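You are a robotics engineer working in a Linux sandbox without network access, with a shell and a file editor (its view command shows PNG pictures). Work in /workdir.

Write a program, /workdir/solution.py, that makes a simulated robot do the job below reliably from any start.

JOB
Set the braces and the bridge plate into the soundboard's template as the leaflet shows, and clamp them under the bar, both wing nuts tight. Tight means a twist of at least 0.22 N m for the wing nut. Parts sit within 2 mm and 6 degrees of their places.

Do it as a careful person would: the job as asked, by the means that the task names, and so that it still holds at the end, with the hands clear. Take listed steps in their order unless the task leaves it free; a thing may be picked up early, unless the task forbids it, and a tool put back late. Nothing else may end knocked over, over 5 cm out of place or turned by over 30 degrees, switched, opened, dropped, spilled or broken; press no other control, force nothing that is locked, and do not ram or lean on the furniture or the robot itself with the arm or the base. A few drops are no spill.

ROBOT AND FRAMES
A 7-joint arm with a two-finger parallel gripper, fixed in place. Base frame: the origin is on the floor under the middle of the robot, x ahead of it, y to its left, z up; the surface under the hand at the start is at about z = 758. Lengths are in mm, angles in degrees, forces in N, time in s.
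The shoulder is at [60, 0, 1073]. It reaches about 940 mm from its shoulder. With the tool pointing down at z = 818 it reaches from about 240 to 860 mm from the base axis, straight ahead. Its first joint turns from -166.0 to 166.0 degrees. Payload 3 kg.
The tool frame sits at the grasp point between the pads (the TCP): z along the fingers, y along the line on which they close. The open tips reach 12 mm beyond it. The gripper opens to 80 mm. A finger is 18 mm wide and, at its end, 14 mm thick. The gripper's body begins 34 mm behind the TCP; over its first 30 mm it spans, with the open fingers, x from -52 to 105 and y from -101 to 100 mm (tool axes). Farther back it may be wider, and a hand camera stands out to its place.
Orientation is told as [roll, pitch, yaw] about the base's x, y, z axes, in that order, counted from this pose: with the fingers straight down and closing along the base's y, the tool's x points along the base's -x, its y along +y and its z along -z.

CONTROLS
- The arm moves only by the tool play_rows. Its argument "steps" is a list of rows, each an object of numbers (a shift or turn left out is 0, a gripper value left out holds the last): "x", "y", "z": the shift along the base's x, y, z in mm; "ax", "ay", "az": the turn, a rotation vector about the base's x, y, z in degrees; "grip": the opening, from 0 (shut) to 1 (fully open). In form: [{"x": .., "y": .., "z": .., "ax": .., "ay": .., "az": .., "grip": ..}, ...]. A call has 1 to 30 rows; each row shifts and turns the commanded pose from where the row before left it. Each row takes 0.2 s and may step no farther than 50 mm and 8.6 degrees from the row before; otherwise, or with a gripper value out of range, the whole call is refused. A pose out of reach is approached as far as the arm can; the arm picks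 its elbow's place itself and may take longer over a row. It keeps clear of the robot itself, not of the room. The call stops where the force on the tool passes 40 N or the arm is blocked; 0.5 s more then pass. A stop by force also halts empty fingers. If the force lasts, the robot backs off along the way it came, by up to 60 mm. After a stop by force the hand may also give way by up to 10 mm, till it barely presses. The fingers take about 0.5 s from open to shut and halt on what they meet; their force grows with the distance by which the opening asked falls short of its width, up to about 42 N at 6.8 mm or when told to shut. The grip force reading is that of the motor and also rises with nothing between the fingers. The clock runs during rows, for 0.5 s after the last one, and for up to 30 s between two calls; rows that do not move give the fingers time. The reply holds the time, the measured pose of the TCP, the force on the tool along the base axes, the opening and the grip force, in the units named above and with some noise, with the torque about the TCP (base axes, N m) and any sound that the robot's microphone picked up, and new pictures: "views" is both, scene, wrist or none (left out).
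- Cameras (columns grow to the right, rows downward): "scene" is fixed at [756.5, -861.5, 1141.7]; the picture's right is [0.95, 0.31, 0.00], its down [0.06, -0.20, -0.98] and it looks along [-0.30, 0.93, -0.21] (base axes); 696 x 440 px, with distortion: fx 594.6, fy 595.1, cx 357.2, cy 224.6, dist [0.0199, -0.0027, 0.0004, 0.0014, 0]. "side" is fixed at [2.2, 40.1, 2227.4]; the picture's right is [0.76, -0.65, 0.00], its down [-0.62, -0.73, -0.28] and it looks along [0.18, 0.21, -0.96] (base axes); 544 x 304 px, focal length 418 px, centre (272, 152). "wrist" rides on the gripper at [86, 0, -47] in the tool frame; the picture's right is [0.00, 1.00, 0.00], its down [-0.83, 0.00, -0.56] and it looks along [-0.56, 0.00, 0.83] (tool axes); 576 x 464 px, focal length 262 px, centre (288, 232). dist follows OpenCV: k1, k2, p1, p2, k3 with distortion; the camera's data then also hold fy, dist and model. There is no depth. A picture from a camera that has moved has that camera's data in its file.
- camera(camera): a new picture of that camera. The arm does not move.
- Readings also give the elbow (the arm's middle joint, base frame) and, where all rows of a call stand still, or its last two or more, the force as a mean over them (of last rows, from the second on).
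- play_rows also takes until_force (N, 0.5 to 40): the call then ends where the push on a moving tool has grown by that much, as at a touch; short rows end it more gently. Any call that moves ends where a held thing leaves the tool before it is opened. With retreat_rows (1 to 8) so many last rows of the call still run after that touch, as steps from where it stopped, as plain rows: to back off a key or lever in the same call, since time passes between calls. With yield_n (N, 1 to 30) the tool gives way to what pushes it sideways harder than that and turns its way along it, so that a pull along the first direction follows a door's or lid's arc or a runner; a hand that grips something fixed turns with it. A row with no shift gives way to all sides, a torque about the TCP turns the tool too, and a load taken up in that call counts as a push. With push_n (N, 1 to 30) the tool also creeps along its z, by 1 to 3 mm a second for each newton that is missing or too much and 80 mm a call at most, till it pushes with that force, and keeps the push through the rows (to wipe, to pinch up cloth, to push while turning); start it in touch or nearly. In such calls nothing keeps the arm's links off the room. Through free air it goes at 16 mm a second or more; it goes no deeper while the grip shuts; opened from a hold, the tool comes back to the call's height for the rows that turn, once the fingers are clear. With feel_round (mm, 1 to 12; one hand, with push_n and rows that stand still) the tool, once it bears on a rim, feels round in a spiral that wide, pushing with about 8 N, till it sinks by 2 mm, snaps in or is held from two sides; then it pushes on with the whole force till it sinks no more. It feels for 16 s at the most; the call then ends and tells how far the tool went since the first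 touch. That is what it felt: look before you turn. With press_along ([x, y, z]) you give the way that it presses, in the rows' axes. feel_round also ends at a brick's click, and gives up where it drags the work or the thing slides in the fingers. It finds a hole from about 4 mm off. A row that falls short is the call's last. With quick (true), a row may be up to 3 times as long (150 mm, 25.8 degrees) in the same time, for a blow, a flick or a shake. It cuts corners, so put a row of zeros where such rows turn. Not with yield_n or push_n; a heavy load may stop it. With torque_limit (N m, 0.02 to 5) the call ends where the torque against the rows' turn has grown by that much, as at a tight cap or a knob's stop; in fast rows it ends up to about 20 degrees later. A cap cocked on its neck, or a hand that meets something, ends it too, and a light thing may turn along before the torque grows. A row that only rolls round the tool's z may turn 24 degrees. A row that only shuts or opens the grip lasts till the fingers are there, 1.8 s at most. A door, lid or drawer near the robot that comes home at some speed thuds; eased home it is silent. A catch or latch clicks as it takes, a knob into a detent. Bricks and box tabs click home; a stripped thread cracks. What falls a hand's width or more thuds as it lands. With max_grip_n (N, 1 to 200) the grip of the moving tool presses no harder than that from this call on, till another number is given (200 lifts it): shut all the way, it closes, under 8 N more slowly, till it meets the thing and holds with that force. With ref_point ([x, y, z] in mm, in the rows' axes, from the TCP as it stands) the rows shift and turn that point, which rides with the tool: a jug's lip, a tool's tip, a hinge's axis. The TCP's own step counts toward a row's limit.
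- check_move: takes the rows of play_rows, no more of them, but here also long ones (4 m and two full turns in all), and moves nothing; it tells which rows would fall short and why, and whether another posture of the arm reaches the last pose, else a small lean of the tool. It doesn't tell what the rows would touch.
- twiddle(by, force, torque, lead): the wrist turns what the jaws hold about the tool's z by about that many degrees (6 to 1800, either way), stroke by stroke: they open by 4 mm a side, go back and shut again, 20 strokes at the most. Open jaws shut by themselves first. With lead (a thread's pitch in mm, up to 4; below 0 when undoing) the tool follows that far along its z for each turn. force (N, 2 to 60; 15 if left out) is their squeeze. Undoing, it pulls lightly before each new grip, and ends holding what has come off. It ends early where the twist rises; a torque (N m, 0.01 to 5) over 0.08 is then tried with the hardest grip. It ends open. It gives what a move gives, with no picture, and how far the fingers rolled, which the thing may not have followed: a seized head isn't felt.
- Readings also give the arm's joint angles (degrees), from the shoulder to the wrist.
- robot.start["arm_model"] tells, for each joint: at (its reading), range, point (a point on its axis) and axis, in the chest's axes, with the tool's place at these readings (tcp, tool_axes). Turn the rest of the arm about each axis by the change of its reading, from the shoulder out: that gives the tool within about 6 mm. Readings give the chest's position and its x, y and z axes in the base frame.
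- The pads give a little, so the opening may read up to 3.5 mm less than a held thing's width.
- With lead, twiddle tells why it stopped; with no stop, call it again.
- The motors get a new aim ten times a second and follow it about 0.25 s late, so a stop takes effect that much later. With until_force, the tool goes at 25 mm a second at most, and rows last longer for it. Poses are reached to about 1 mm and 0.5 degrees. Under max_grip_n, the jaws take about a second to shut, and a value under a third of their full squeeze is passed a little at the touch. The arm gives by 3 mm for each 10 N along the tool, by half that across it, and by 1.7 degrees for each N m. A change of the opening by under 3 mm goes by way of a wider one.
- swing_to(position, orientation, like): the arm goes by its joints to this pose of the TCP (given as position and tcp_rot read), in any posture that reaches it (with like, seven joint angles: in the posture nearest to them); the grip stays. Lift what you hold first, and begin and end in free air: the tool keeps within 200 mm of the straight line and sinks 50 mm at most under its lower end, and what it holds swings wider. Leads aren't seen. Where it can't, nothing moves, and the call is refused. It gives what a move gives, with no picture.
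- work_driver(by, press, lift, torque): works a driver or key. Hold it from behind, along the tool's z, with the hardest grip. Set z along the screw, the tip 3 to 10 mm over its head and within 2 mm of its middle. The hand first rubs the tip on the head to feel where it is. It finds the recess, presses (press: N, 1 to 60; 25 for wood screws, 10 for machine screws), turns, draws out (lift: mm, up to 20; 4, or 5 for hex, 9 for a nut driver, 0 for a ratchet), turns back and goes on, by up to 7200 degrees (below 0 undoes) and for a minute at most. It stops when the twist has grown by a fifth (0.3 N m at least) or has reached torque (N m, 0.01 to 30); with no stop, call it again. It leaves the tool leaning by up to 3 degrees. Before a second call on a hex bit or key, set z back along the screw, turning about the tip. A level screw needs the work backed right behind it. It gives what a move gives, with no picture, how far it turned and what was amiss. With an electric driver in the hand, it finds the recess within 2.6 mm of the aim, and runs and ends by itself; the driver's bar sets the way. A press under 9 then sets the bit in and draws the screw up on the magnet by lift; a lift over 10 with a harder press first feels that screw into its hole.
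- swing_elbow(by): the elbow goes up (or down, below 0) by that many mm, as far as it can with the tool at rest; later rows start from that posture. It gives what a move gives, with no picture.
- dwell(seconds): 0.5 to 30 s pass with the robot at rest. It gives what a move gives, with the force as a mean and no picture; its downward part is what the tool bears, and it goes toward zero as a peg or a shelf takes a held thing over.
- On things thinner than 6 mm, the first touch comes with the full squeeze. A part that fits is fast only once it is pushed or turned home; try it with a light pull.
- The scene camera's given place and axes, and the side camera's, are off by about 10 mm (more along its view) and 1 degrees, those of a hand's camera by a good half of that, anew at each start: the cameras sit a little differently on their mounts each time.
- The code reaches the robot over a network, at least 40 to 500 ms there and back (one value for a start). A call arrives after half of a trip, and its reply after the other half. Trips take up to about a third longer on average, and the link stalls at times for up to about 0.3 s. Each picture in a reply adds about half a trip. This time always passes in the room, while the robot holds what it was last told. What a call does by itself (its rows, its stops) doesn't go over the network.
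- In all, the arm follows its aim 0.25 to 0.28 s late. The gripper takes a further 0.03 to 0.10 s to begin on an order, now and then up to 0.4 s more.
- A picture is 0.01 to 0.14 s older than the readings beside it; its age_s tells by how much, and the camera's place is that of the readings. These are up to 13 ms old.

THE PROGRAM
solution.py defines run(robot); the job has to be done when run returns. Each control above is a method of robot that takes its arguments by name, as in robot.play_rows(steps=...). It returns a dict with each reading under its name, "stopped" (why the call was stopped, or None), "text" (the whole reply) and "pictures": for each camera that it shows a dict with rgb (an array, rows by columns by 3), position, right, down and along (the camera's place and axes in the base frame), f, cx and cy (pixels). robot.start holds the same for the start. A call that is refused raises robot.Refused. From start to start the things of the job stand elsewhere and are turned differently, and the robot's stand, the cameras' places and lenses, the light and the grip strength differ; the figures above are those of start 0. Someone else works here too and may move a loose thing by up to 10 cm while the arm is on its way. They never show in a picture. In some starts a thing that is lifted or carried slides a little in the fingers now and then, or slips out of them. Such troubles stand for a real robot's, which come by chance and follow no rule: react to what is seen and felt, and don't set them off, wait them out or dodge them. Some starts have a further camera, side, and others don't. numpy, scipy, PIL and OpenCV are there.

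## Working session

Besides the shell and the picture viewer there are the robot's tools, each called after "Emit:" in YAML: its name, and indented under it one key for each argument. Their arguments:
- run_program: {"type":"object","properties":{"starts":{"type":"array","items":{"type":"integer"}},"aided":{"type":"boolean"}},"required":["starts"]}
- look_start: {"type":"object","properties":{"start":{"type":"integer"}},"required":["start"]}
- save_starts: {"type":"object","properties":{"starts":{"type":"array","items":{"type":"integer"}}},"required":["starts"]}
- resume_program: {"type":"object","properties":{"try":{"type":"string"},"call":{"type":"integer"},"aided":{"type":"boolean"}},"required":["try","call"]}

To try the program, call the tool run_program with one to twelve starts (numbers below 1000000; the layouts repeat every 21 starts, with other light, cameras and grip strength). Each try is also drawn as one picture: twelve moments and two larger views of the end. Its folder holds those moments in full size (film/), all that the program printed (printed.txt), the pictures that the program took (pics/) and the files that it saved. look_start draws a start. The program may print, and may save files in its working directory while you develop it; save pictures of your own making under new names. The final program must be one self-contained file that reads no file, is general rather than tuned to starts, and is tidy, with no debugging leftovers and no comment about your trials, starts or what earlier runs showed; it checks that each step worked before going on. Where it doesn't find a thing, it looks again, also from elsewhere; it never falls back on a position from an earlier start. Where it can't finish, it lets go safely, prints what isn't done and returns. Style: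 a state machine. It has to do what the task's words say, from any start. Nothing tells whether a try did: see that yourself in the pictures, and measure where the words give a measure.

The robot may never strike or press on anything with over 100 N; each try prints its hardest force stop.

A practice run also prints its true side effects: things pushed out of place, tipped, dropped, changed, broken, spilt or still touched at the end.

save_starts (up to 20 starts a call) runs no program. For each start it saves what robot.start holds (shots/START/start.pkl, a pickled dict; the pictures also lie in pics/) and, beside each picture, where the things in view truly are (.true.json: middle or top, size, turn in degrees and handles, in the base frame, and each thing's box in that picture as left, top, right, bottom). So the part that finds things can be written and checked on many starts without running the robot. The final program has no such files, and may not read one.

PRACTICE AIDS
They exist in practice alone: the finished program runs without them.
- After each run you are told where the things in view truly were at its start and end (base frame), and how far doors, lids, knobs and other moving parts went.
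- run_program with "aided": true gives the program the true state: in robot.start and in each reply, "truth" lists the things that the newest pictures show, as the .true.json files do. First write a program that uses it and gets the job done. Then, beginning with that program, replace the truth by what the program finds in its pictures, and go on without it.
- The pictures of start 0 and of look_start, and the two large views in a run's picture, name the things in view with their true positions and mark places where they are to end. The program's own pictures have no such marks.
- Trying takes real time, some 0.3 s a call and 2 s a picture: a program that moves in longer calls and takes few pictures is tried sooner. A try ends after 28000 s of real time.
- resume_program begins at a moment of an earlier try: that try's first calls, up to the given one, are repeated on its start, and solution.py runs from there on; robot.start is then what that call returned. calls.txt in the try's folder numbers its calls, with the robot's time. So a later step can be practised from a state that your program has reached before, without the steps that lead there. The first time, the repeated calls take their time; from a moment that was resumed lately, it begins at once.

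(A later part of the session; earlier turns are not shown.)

Emit:
run_program:
  starts: [226,230,231,236,237,239,240,241,244]

```text
start 226: the program ran to its end; ended at 1113 s after 568 calls; force stops 0; side effects: none; picture: runs/053_start226/film.png
truly, at the start (base frame, mm): red-marked cross brace middle [302.0, 627.0, 748.0], turned 59.0 degrees; blue-marked cross brace middle [182.0, 598.0, 748.0], turned 40.0 degrees; wide shoulder brace middle [266.0, 744.0, 748.0], turned -136.0 degrees; long tone bar middle [133.0, 767.0, 748.0], turned -167.0 degrees; short tone bar middle [690.0, 128.0, 748.0], turned -57.0 degrees; finger brace middle [712.0, -27.0, 746.0], turned -124.0 degrees; finger brace middle [679.0, 269.0, 746.0], turned 87.0 degrees; finger brace middle [601.0, 212.0, 746.0], turned -99.0 degrees; finger brace middle [657.0, 62.0, 746.0], turned -33.0 degrees; flat neck graft middle [549.0, 65.0, 744.0], turned 111.0 degrees; bridge plate middle [730.0, 180.0, 756.0], turned 46.0 degrees; clamp bar middle [286.0, 239.0, 749.0], turned -45.0 degrees; wing nut middle [818.0, 80.0, 750.0], turned -106.0 degrees; wing nut middle [817.0, 185.0, 750.0], turned 170.0 degrees
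truly, at the end (base frame, mm): red-marked cross brace middle [410.0, 372.0, 768.0], turned 0.0 degrees; blue-marked cross brace middle [441.0, 402.0, 768.0], turned -90.0 degrees; wide shoulder brace middle [517.0, 297.0, 768.0], turned -135.0 degrees; long tone bar middle [363.0, 459.0, 768.0], turned 60.0 degrees; short tone bar middle [326.0, 468.0, 768.0], turned -117.0 degrees; finger brace middle [472.0, 433.0, 767.0], turned 0.0 degrees; finger brace middle [340.0, 341.0, 767.0], turned 91.0 degrees; finger brace middle [381.0, 342.0, 767.0], turned -90.0 degrees; finger brace middle [471.0, 472.0, 767.0], turned 0.0 degrees; flat neck graft middle [536.0, 277.0, 765.0], turned 45.0 degrees; bridge plate middle [394.0, 420.0, 763.0], turned -45.0 degrees; clamp bar middle [428.0, 385.0, 785.0], turned -45.0 degrees; wing nut middle [285.0, 528.0, 804.0], turned 0.0 degrees; wing nut middle [571.0, 243.0, 804.0], turned -84.0 degrees; leaflet middle [674.0, 580.0, 873.0], turned -47.0 degrees
take: the finger brace is not between the fingers

start 230: the program ran to its end; ended at 1140 s after 579 calls; force stops 0; side effects: none; picture: runs/053_start230/film.png
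truly, at the start (base frame, mm): red-marked cross brace middle [-8.0, 817.0, 748.0], turned 52.0 degrees; blue-marked cross brace middle [188.0, 750.0, 748.0], turned 46.0 degrees; wide shoulder brace middle [43.0, 737.0, 748.0], turned -118.0 degrees; long tone bar middle [166.0, 690.0, 748.0], turned -133.0 degrees; short tone bar middle [692.0, 428.0, 748.0], turned 152.0 degrees; finger brace middle [569.0, 281.0, 746.0], turned -165.0 degrees; finger brace middle [752.0, 324.0, 746.0], turned -152.0 degrees; finger brace middle [616.0, 279.0, 746.0], turned -144.0 degrees; finger brace middle [746.0, 245.0, 746.0], turned -5.0 degrees; flat neck graft middle [637.0, 195.0, 744.0], turned -31.0 degrees; bridge plate middle [641.0, 349.0, 756.0], turned 51.0 degrees; clamp bar middle [274.0, 398.0, 749.0], turned 141.0 degrees; wing nut middle [501.0, 319.0, 750.0], turned 23.0 degrees; wing nut middle [514.0, 205.0, 750.0], turned -129.0 degrees
truly, at the end (base frame, mm): red-marked cross brace middle [376.0, 550.0, 768.0], turned 0.0 degrees; blue-marked cross brace middle [406.0, 580.0, 768.0], turned -90.0 degrees; wide shoulder brace middle [482.0, 474.0, 768.0], turned 45.0 degrees; long tone bar middle [327.0, 635.0, 768.0], turned 60.0 degrees; short tone bar middle [290.0, 644.0, 768.0], turned -117.0 degrees; finger brace middle [436.0, 650.0, 767.0], turned -180.0 degrees; finger brace middle [345.0, 518.0, 767.0], turned -89.0 degrees; finger brace middle [436.0, 609.0, 767.0], turned 180.0 degrees; finger brace middle [306.0, 518.0, 767.0], turned 90.0 degrees; flat neck graft middle [500.0, 454.0, 765.0], turned 45.0 degrees; bridge plate middle [359.0, 596.0, 763.0], turned -45.0 degrees; clamp bar middle [393.0, 563.0, 785.0], turned 135.0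 degrees; wing nut middle [535.0, 419.0, 804.0], turned 139.0 degrees; wing nut middle [250.0, 705.0, 804.0], turned -56.0 degrees; leaflet middle [643.0, 687.0, 873.0], turned -47.0 degrees
seat: the part has left the hand
slide_clear: the wing nut is not where it was

start 231: the program ran to its end; ended at 1024 s after 558 calls; force stops 3, the hardest at 40 N; side effects: none; picture: runs/053_start231/film.png
truly, at the start (base frame, mm): red-marked cross brace middle [50.0, 692.0, 748.0], turned 46.0 degrees; blue-marked cross brace middle [96.0, 667.0, 748.0], turned 44.0 degrees; wide shoulder brace middle [-124.0, 664.0, 748.0], turned 97.0 degrees; long tone bar middle [70.0, 820.0, 748.0], turned 24.0 degrees; short tone bar middle [456.0, 236.0, 748.0], turned 22.0 degrees; finger brace middle [688.0, 307.0, 746.0], turned -51.0 degrees; finger brace middle [491.0, 25.0, 746.0], turned 92.0 degrees; finger brace middle [309.0, 169.0, 746.0], turned -50.0 degrees; finger brace middle [472.0, 167.0, 746.0], turned 54.0 degrees; flat neck graft middle [647.0, 97.0, 744.0], turned -51.0 degrees; bridge plate middle [565.0, 300.0, 756.0], turned 66.0 degrees; clamp bar middle [80.0, 389.0, 749.0], turned -49.0 degrees; wing nut middle [434.0, 92.0, 750.0], turned 133.0 degrees; wing nut middle [668.0, 483.0, 750.0], turned 128.0 degrees; bridge plate rest middle [565.0, 300.0, 747.0], turned -24.0 degrees; tone knob middle [590.0, -60.0, 749.0], turned -45.0 degrees
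truly, at the end (base frame, mm): red-marked cross brace middle [269.0, 444.0, 768.0], turned 0.0 degrees; blue-marked cross brace middle [299.0, 474.0, 768.0], turned -90.0 degrees; wide shoulder brace middle [375.0, 367.0, 768.0], turned 45.0 degrees; long tone bar middle [221.0, 530.0, 768.0], turned -120.0 degrees; short tone bar middle [185.0, 538.0, 768.0], turned 63.0 degrees; finger brace middle [331.0, 503.0, 767.0], turned 0.0 degrees; finger brace middle [240.0, 413.0, 767.0], turned 90.0 degrees; finger brace middle [330.0, 543.0, 767.0], turned 0.0 degrees; finger brace middle [199.0, 412.0, 767.0], turned 91.0 degrees; flat neck graft middle [394.0, 348.0, 765.0], turned 45.0 degrees; bridge plate middle [253.0, 491.0, 763.0], turned -45.0 degrees; clamp bar middle [286.0, 457.0, 785.0], turned -45.0 degrees; wing nut middle [144.0, 599.0, 804.0], turned -43.0 degrees; wing nut middle [429.0, 313.0, 804.0], turned 123.0 degrees; leaflet middle [466.0, 706.0, 873.0], turned -37.0 degrees

start 236: the program ran to its end; ended at 1015 s after 524 calls; force stops 0; side effects: none; picture: runs/053_start236/film.png
truly, at the start (base frame, mm): red-marked cross brace middle [702.0, 397.0, 748.0], turned -7.0 degrees; blue-marked cross brace middle [515.0, 440.0, 748.0], turned 0.0 degrees; wide shoulder brace middle [394.0, 480.0, 748.0], turned -5.0 degrees; long tone bar middle [390.0, 534.0, 748.0], turned 13.0 degrees; short tone bar middle [668.0, -264.0, 748.0], turned 140.0 degrees; finger brace middle [540.0, -362.0, 746.0], turned -109.0 degrees; finger brace middle [473.0, -375.0, 746.0], turned 95.0 degrees; finger brace middle [426.0, -382.0, 746.0], turned -61.0 degrees; finger brace middle [550.0, -216.0, 746.0], turned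 -95.0 degrees; flat neck graft middle [398.0, -276.0, 744.0], turned -43.0 degrees; bridge plate middle [481.0, -253.0, 756.0], turned 3.0 degrees; clamp bar middle [348.0, 0.0, 749.0], turned 85.0 degrees; wing nut middle [572.0, -158.0, 750.0], turned 81.0 degrees; wing nut middle [308.0, -283.0, 750.0], turned 118.0 degrees
truly, at the end (base frame, mm): red-marked cross brace middle [504.0, 124.0, 768.0], turned -45.0 degrees; blue-marked cross brace middle [546.0, 124.0, 768.0], turned -135.0 degrees; wide shoulder brace middle [525.0, -6.0, 768.0], turned 0.0 degrees; long tone bar middle [532.0, 218.0, 768.0], turned -165.0 degrees; short tone bar middle [511.0, 250.0, 768.0], turned -162.0 degrees; finger brace middle [461.0, 122.0, 767.0], turned -135.0 degrees; finger brace middle [589.0, 122.0, 767.0], turned 135.0 degrees; finger brace middle [618.0, 150.0, 767.0], turned -45.0 degrees; finger brace middle [432.0, 150.0, 767.0], turned -135.0 degrees; flat neck graft middle [525.0, -33.0, 765.0], turned 0.0 degrees; bridge plate middle [525.0, 168.0, 763.0], turned -90.0 degrees; clamp bar middle [526.0, 120.0, 785.0], turned 90.0 degrees; wing nut middle [525.0, 322.0, 804.0], turned 110.0 degrees; wing nut middle [525.0, -82.0, 804.0], turned -109.0 degrees; leaflet middle [838.0, 82.0, 873.0], turned -92.0 degrees
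take: the wing nut is not where it was

start 237: the program ran to its end; ended at 932 s after 509 calls; force stops 0; side effects: none; picture: runs/053_start237/film.png
truly, at the start (base frame, mm): red-marked cross brace middle [670.0, -154.0, 748.0], turned -43.0 degrees; blue-marked cross brace middle [682.0, -102.0, 748.0], turned 137.0 degrees; wide shoulder brace middle [734.0, -107.0, 748.0], turned -47.0 degrees; long tone bar middle [717.0, 30.0, 748.0], turned -178.0 degrees; short tone bar middle [126.0, -457.0, 748.0], turned -90.0 degrees; finger brace middle [254.0, -277.0, 746.0], turned -74.0 degrees; finger brace middle [160.0, -372.0, 746.0], turned 91.0 degrees; finger brace middle [138.0, -559.0, 746.0], turned -153.0 degrees; finger brace middle [1.0, -626.0, 746.0], turned -90.0 degrees; flat neck graft middle [181.0, -627.0, 744.0], turned -160.0 degrees; bridge plate middle [297.0, -708.0, 756.0], turned -19.0 degrees; clamp bar middle [430.0, -106.0, 749.0], turned 40.0 degrees; wing nut middle [286.0, -572.0, 750.0], turned 61.0 degrees; wing nut middle [233.0, -670.0, 750.0], turned -171.0 degrees
truly, at the end (base frame, mm): red-marked cross brace middle [443.0, -339.0, 768.0], turned -90.0 degrees; blue-marked cross brace middle [473.0, -369.0, 768.0], turned 180.0 degrees; wide shoulder brace middle [367.0, -447.0, 768.0], turned -45.0 degrees; long tone bar middle [529.0, -292.0, 768.0], turned 150.0 degrees; short tone bar middle [538.0, -255.0, 768.0], turned -27.0 degrees; finger brace middle [504.0, -401.0, 767.0], turned -90.0 degrees; finger brace middle [543.0, -401.0, 767.0], turned 90.0 degrees; finger brace middle [413.0, -310.0, 767.0], turned -180.0 degrees; finger brace middle [413.0, -270.0, 767.0],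 turned -1.0 degrees; flat neck graft middle [348.0, -465.0, 765.0], turned 135.0 degrees; bridge plate middle [490.0, -323.0, 763.0], turned -135.0 degrees; clamp bar middle [457.0, -356.0, 785.0], turned 45.0 degrees; wing nut middle [313.0, -500.0, 804.0], turned 32.0 degrees; wing nut middle [599.0, -214.0, 804.0], turned -110.0 degrees; leaflet middle [698.0, -495.0, 873.0], turned -134.0 degrees

start 239: the program ran to its end; ended at 961 s after 499 calls; force stops 0; side effects: none; picture: runs/053_start239/film.png
truly, at the start (base frame, mm): red-marked cross brace middle [172.0, 613.0, 748.0], turned -140.0 degrees; blue-marked cross brace middle [135.0, 646.0, 748.0], turned 39.0 degrees; wide shoulder brace middle [158.0, 801.0, 748.0], turned -164.0 degrees; long tone bar middle [20.0, 741.0, 748.0], turned 102.0 degrees; short tone bar middle [564.0, 168.0, 748.0], turned 135.0 degrees; finger brace middle [698.0, 172.0, 746.0], turned -79.0 degrees; finger brace middle [714.0, 383.0, 746.0], turned -115.0 degrees; finger brace middle [656.0, 92.0, 746.0], turned -23.0 degrees; finger brace middle [524.0, 103.0, 746.0], turned -152.0 degrees; flat neck graft middle [581.0, 42.0, 744.0], turned 20.0 degrees; bridge plate middle [609.0, 260.0, 756.0], turned 34.0 degrees; clamp bar middle [233.0, 322.0, 749.0], turned -44.0 degrees; wing nut middle [786.0, 240.0, 750.0], turned 26.0 degrees; wing nut middle [418.0, 139.0, 750.0], turned 124.0 degrees; tone knob middle [661.0, -60.0, 749.0], turned -45.0 degrees; tailpiece cap nut middle [714.0, -14.0, 746.0], turned -45.0 degrees
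truly, at the end (base frame, mm): red-marked cross brace middle [340.0, 443.0, 768.0], turned 0.0 degrees; blue-marked cross brace middle [370.0, 474.0, 768.0], turned -90.0 degrees; wide shoulder brace middle [446.0, 367.0, 768.0], turned 45.0 degrees; long tone bar middle [292.0, 530.0, 768.0], turned 60.0 degrees; short tone bar middle [255.0, 538.0, 768.0], turned -117.0 degrees; finger brace middle [400.0, 543.0, 767.0], turned 0.0 degrees; finger brace middle [309.0, 412.0, 767.0], turned -90.0 degrees; finger brace middle [270.0, 412.0, 767.0], turned 90.0 degrees; finger brace middle [401.0, 504.0, 767.0], turned -180.0 degrees; flat neck graft middle [465.0, 347.0, 765.0], turned 45.0 degrees; bridge plate middle [323.0, 490.0, 763.0], turned -45.0 degrees; clamp bar middle [357.0, 456.0, 785.0], turned -45.0 degrees; wing nut middle [500.0, 313.0, 804.0], turned 91.0 degrees; wing nut middle [214.0, 599.0, 804.0], turned 169.0 degrees; leaflet middle [574.0, 655.0, 873.0], turned -55.0 degrees

start 240: the program ran to its end; ended at 1029 s after 556 calls; force stops 0; side effects: none; picture: runs/053_start240/film.png
truly, at the start (base frame, mm): red-marked cross brace middle [183.0, 468.0, 748.0], turned -130.0 degrees; blue-marked cross brace middle [145.0, 488.0, 748.0], turned 47.0 degrees; wide shoulder brace middle [167.0, 582.0, 748.0], turned 46.0 degrees; long tone bar middle [36.0, 514.0, 748.0], turned 38.0 degrees; short tone bar middle [621.0, 82.0, 748.0], turned 54.0 degrees; finger brace middle [525.0, 62.0, 746.0], turned -178.0 degrees; finger brace middle [708.0, 324.0, 746.0], turned 6.0 degrees; finger brace middle [625.0, 175.0, 746.0], turned 26.0 degrees; finger brace middle [579.0, -84.0, 746.0], turned 137.0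 degrees; flat neck graft middle [732.0, 14.0, 744.0], turned -131.0 degrees; bridge plate middle [752.0, 161.0, 756.0], turned 55.0 degrees; clamp bar middle [325.0, 158.0, 749.0], turned -42.0 degrees; wing nut middle [784.0, -49.0, 750.0], turned 158.0 degrees; wing nut middle [621.0, -132.0, 750.0], turned -61.0 degrees; leaflet middle [610.0, 586.0, 873.0], turned -43.0 degrees
truly, at the end (base frame, mm): red-marked cross brace middle [410.0, 302.0, 768.0], turned 0.0 degrees; blue-marked cross brace middle [440.0, 332.0, 768.0], turned -90.0 degrees; wide shoulder brace middle [517.0, 226.0, 768.0], turned 45.0 degrees; long tone bar middle [363.0, 388.0, 768.0], turned 60.0 degrees; short tone bar middle [326.0, 397.0, 768.0], turned 63.0 degrees; finger brace middle [472.0, 362.0, 767.0], turned -180.0 degrees; finger brace middle [341.0, 271.0, 767.0], turned -90.0 degrees; finger brace middle [380.0, 271.0, 767.0], turned 90.0 degrees; finger brace middle [471.0, 402.0, 767.0], turned -180.0 degrees; flat neck graft middle [536.0, 207.0, 765.0], turned -134.0 degrees; bridge plate middle [393.0, 348.0, 763.0], turned -45.0 degrees; clamp bar middle [427.0, 315.0, 785.0], turned -45.0 degrees; wing nut middle [571.0, 172.0, 804.0], turned -95.0 degrees; wing nut middle [285.0, 457.0, 804.0], turned -52.0 degrees

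start 241: the program ran to its end; ended at 969 s after 494 calls; force stops 1, the hardest at 40 N; side effects: none; picture: runs/053_start241/film.png
truly, at the start (base frame, mm): red-marked cross brace middle [219.0, 539.0, 748.0], turned 42.0 degrees; blue-marked cross brace middle [115.0, 646.0, 748.0], turned 42.0 degrees; wide shoulder brace middle [217.0, 650.0, 748.0], turned 68.0 degrees; long tone bar middle [63.0, 720.0, 748.0], turned 176.0 degrees; short tone bar middle [853.0, 304.0, 748.0], turned 159.0 degrees; finger brace middle [530.0, 113.0, 746.0], turned -26.0 degrees; finger brace middle [818.0, 250.0, 746.0], turned 124.0 degrees; finger brace middle [631.0, 69.0, 746.0], turned 46.0 degrees; finger brace middle [683.0, 134.0, 746.0], turned 2.0 degrees; flat neck graft middle [729.0, -34.0, 744.0], turned 158.0 degrees; bridge plate middle [692.0, 208.0, 756.0], turned 52.0 degrees; clamp bar middle [319.0, 235.0, 749.0], turned -44.0 degrees; wing nut middle [570.0, 63.0, 750.0], turned -43.0 degrees; wing nut middle [619.0, 167.0, 750.0], turned 41.0 degrees
truly, at the end (base frame, mm): red-marked cross brace middle [410.0, 373.0, 768.0], turned 0.0 degrees; blue-marked cross brace middle [440.0, 403.0, 768.0], turned -90.0 degrees; wide shoulder brace middle [518.0, 296.0, 768.0], turned 45.0 degrees; long tone bar middle [363.0, 458.0, 768.0], turned 60.0 degrees; short tone bar middle [326.0, 468.0, 768.0], turned 63.0 degrees; finger brace middle [471.0, 472.0, 767.0], turned 0.0 degrees; finger brace middle [381.0, 341.0, 767.0], turned 90.0 degrees; finger brace middle [471.0, 432.0, 767.0], turned 0.0 degrees; finger brace middle [341.0, 341.0, 767.0], turned 90.0 degrees; flat neck graft middle [536.0, 277.0,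 765.0], turned -135.0 degrees; bridge plate middle [393.0, 419.0, 763.0], turned -45.0 degrees; clamp bar middle [429.0, 385.0, 785.0], turned -45.0 degrees; wing nut middle [285.0, 528.0, 804.0], turned 156.0 degrees; wing nut middle [571.0, 243.0, 804.0], turned 83.0 degrees; leaflet middle [626.0, 572.0, 873.0], turned -44.0 degrees

start 244: the program ran to its end; ended at 934 s after 508 calls; force stops 1, the hardest at 40 N; side effects: none; picture: runs/053_start244/film.png
truly, at the start (base frame, mm): red-marked cross brace middle [236.0, 618.0, 748.0], turned 43.0 degrees; blue-marked cross brace middle [195.0, 649.0, 748.0], turned 45.0 degrees; wide shoulder brace middle [138.0, 672.0, 748.0], turned 47.0 degrees; long tone bar middle [85.0, 780.0, 748.0], turned -169.0 degrees; short tone bar middle [562.0, 44.0, 748.0], turned 126.0 degrees; finger brace middle [621.0, 271.0, 746.0], turned -75.0 degrees; finger brace middle [787.0, 417.0, 746.0], turned -116.0 degrees; finger brace middle [793.0, 162.0, 746.0], turned 109.0 degrees; finger brace middle [633.0, 170.0, 746.0], turned -51.0 degrees; flat neck graft middle [631.0, 81.0, 744.0], turned 170.0 degrees; bridge plate middle [691.0, 290.0, 756.0], turned 51.0 degrees; clamp bar middle [287.0, 345.0, 749.0], turned -45.0 degrees; wing nut middle [739.0, 96.0, 750.0], turned -55.0 degrees; wing nut middle [479.0, 142.0, 750.0], turned 65.0 degrees
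truly, at the end (base frame, mm): red-marked cross brace middle [410.0, 443.0, 768.0], turned 0.0 degrees; blue-marked cross brace middle [440.0, 474.0, 768.0], turned -90.0 degrees; wide shoulder brace middle [517.0, 367.0, 768.0], turned -135.0 degrees; long tone bar middle [363.0, 529.0, 768.0], turned 60.0 degrees; short tone bar middle [326.0, 538.0, 768.0], turned -117.0 degrees; finger brace middle [471.0, 504.0, 767.0], turned 0.0 degrees; finger brace middle [381.0, 413.0, 767.0], turned -90.0 degrees; finger brace middle [341.0, 412.0, 767.0], turned 90.0 degrees; finger brace middle [472.0, 544.0, 767.0], turned 0.0 degrees; flat neck graft middle [536.0, 348.0, 765.0], turned -135.0 degrees; bridge plate middle [394.0, 491.0, 763.0], turned -45.0 degrees; clamp bar middle [427.0, 457.0, 785.0], turned -45.0 degrees; wing nut middle [571.0, 313.0, 804.0], turned -52.0 degrees; wing nut middle [285.0, 599.0, 804.0], turned 159.0 degrees; leaflet middle [620.0, 674.0, 873.0], turned -48.0 degrees
```

```bash
cd /workdir; python3 dev/health.py 053 | grep -v "to \[.* 170 " | cut -c1-170
```

```text
053_start226 {'slide_clear': 2, 'search': 2, 'survey': 2, 'recover': 1} short 0 |j3| 45.0 j7 -146.6 77.3 j6 -1.8
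   seated: min support (0.62, 'clamp') max off (0.8, 'long') hover (0.38, 'long') feels []
    trace long tone ba from [-477.76 61.82 0. ] to [-465.05 53.85 -0. ] 58 -> [-463.77 53.55 -0.77] [ 0.72 0.01 57.93] 0.92 pics [23, 24, 25]
    TROUBLE the finger brace is not between the fingers
    trace finger brace from [244.64 -0.58 0. ] to [255.92 -10.46 -0. ] -54 -> [254.6 -8.57 -0.59] [ -0.14 -0.47 -54.16] 0.94 pics [54, 55, 56]
053_start230 {'slide_clear': 3, 'search': 5, 'press_home': 1, 'inspect': 2, 'recover': 2} short 0 |j3| 41.7 j7 -144.6 73.1 j6 11.2
   seated: min support (0.61, 'clamp') max off (3.47, 'blue-marked') hover (0.0, 'wing') feels []
    TROUBLE the part has left the hand
    trace bridge plate from [26.74 22.72 90.5 ] to [-46.75 1.04 27.2 ] -90 -> [-47.5 -0.03 20.6 ] [ 0.38 -0.37 -89.87] 0.95 pics [14, 15, 16]
    trace blue-marked from [-276.99 -12.63 0. ] to [-283.24 -26.27 0. ] 91 -> [-282.88 -23.66 -0.69] [ 0.24 0.02 91.05] 0.74 pics [21, 22, 23]
    trace blue-marked from [-3.21 19.78 23.31] to [-3.21 19.78 23.31] -45 -> [-7.9 24.94 32.75] [ -1.19 -6.69 -44.35] 0.26 pics [27, 28, 29]
    trace short tone b from [306.64 116.83 0. ] to [310.9 102.45 -0. ] 17 -> [310.88 100.97 -0.33] [-0.16 0.02 16.18] 0.94 pics [41, 42, 43]
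    TROUBLE the wing nut is not where it was
    trace wing nut from [248.72 -94.56 0. ] to [248.72 -94.56 0. ] 61 -> [ 285.78 -135.22 0.23] [ 0.61 -0.8 65.53] 0.73 pics [74, 75, 76]
053_start231 {'slide_clear': 1, 'search': 2, 'inspect': 2} short 0 |j3| 36.3 j7 -137.5 73.2 j6 -5.0
   seated: min support (0.06, 'bridge') max off (3.73, 'bridge') hover (0.61, 'clamp') feels [['bridge', 3], ['bridge', 2]]
    play seat/push_in/press {'push_n': 8, 'press_along': [0, 0, -1], 'feel_round': 3} in row 2: the force on the tool passed its limit at 40 N (the readings are from af [
    play seat/push_in/press {'push_n': 8, 'press_along': [0, 0, -1], 'feel_round': 3} in row 2: the force on the tool passed its limit at 40 N (the readings are from af [
    trace bridge plate from [-52.64 -0.87 23.3 ] to [-52.64 -0.87 23.3 ] -90 -> [-53.03 -0.83 22.78] [-12.01 -0.15 -90.13] 0.94 pics [17, 18, 19]
    trace bridge plate from [-53.03 -0.83 22.78] to [-67.51 -0.8 22.73] -90 -> [-64.9 1.04 24.17] [ -0.66 -0.07 -90.67] 0.95 pics [21, 22, 23]
    play seat/push_in/press {'push_n': 8, 'press_along': [0, 0, -1], 'feel_round': 3} in row 2: the force on the tool passed its limit at 40 N (the readings are from af [
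053_start236 {'search': 1, 'recover': 1} short 0 |j3| 162.8 j7 -150.9 68.7 j6 -0.5
   seated: min support (0.62, 'clamp') max off (1.16, 'short') hover (0.0, 'wing') feels []
    TROUBLE the wing nut is not where it was
    trace wing nut from [ 402.3 -217.47 0. ] to [ 402.3 -217.47 0. ] 28 -> [ 447.52 -175.07 -0.19] [ 0.77 -0.77 6. ] 0.73 pics [54, 55, 56]
053_start237 {'search': 1, 'inspect': 2} short 0 |j3| 32.4 j7 -136.0 61.0 j6 -0.7
   seated: min support (0.62, 'clamp') max off (2.1, 'bridge') hover (0.2, 'clamp') feels []
    trace bridge plate from [-47.05 -1.33 23.49] to [-47.05 -1.33 23.49] -90 -> [-47.46 -2.01 22.56] [ 2. -1.84 -90.12] 0.89 pics [16, 17, 18]
053_start239 {} short 0 |j3| 39.9 j7 -139.6 70.5 j6 2.5
   seated: min support (0.6, 'clamp') max off (1.17, 'clamp') hover (0.2, 'clamp') feels []
053_start240 {'slide_clear': 1, 'search': 2} short 0 |j3| 37.0 j7 -152.1 60.4 j6 -4.0
   seated: min support (0.6, 'clamp') max off (1.46, 'clamp') hover (0.35, 'clamp') feels []
    trace finger brace from [-2.43 64.54 20.3 ] to [-2.43 64.54 20.3 ] 45 -> [-1.85 64.97 19.76] [ 0.61 0.57 44.99] 0.92 pics [34, 35, 36]
    trace finger brace from [238.48 40.1 0. ] to [248.91 50.88 0. ] 72 -> [248.04 52.7 -0.56] [ -0.51 0.01 -108.62] 0.77 pics [41, 42, 43]
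053_start241 {} short 0 |j3| 32.9 j7 -138.3 55.2 j6 -0.4
   seated: min support (0.64, 'finger') max off (0.98, 'flat') hover (0.52, 'wide') feels []
    play seat/push_in/lower {'until_force': 3} in row 6: the force on the tool passed its limit at 40 N (the readings are from af [ 0.23 0.25 2.7 -0.1 0.26 0.06] F [ 0.92
053_start244 {} short 0 |j3| 41.5 j7 -138.2 56.8 j6 -5.3
   seated: min support (0.65, 'clamp') max off (1.52, 'clamp') hover (0.32, 'wide') feels []
    play seat/push_in/press {'push_n': 8, 'press_along': [0, 0, -1], 'feel_round': 3} in row 2: the force on the tool passed its limit at 40 N (the readings are from af [
```

```bash
cd /workdir && ls && wc -l dev/src/*.py && cat dev/build.py
```

```text
dev
pics
runs
shots
solution.py
start0
  311 dev/src/10_model.py
  242 dev/src/20_view.py
  293 dev/src/30_fit.py
   96 dev/src/35_trace.py
  500 dev/src/40_plan.py
  139 dev/src/50_arm.py
  588 dev/src/60_job.py
 2169 total
import glob,sys
src=''.join(open(f).read() for f in sorted(glob.glob('/workdir/dev/src/*.py')))
open('/workdir/dev/sol.py','w').write(src)
for t in sys.argv[1:]: src+='\n'+open(f'/workdir/dev/tail_{t}.py').read()
open('/workdir/solution.py','w').write(src)
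```

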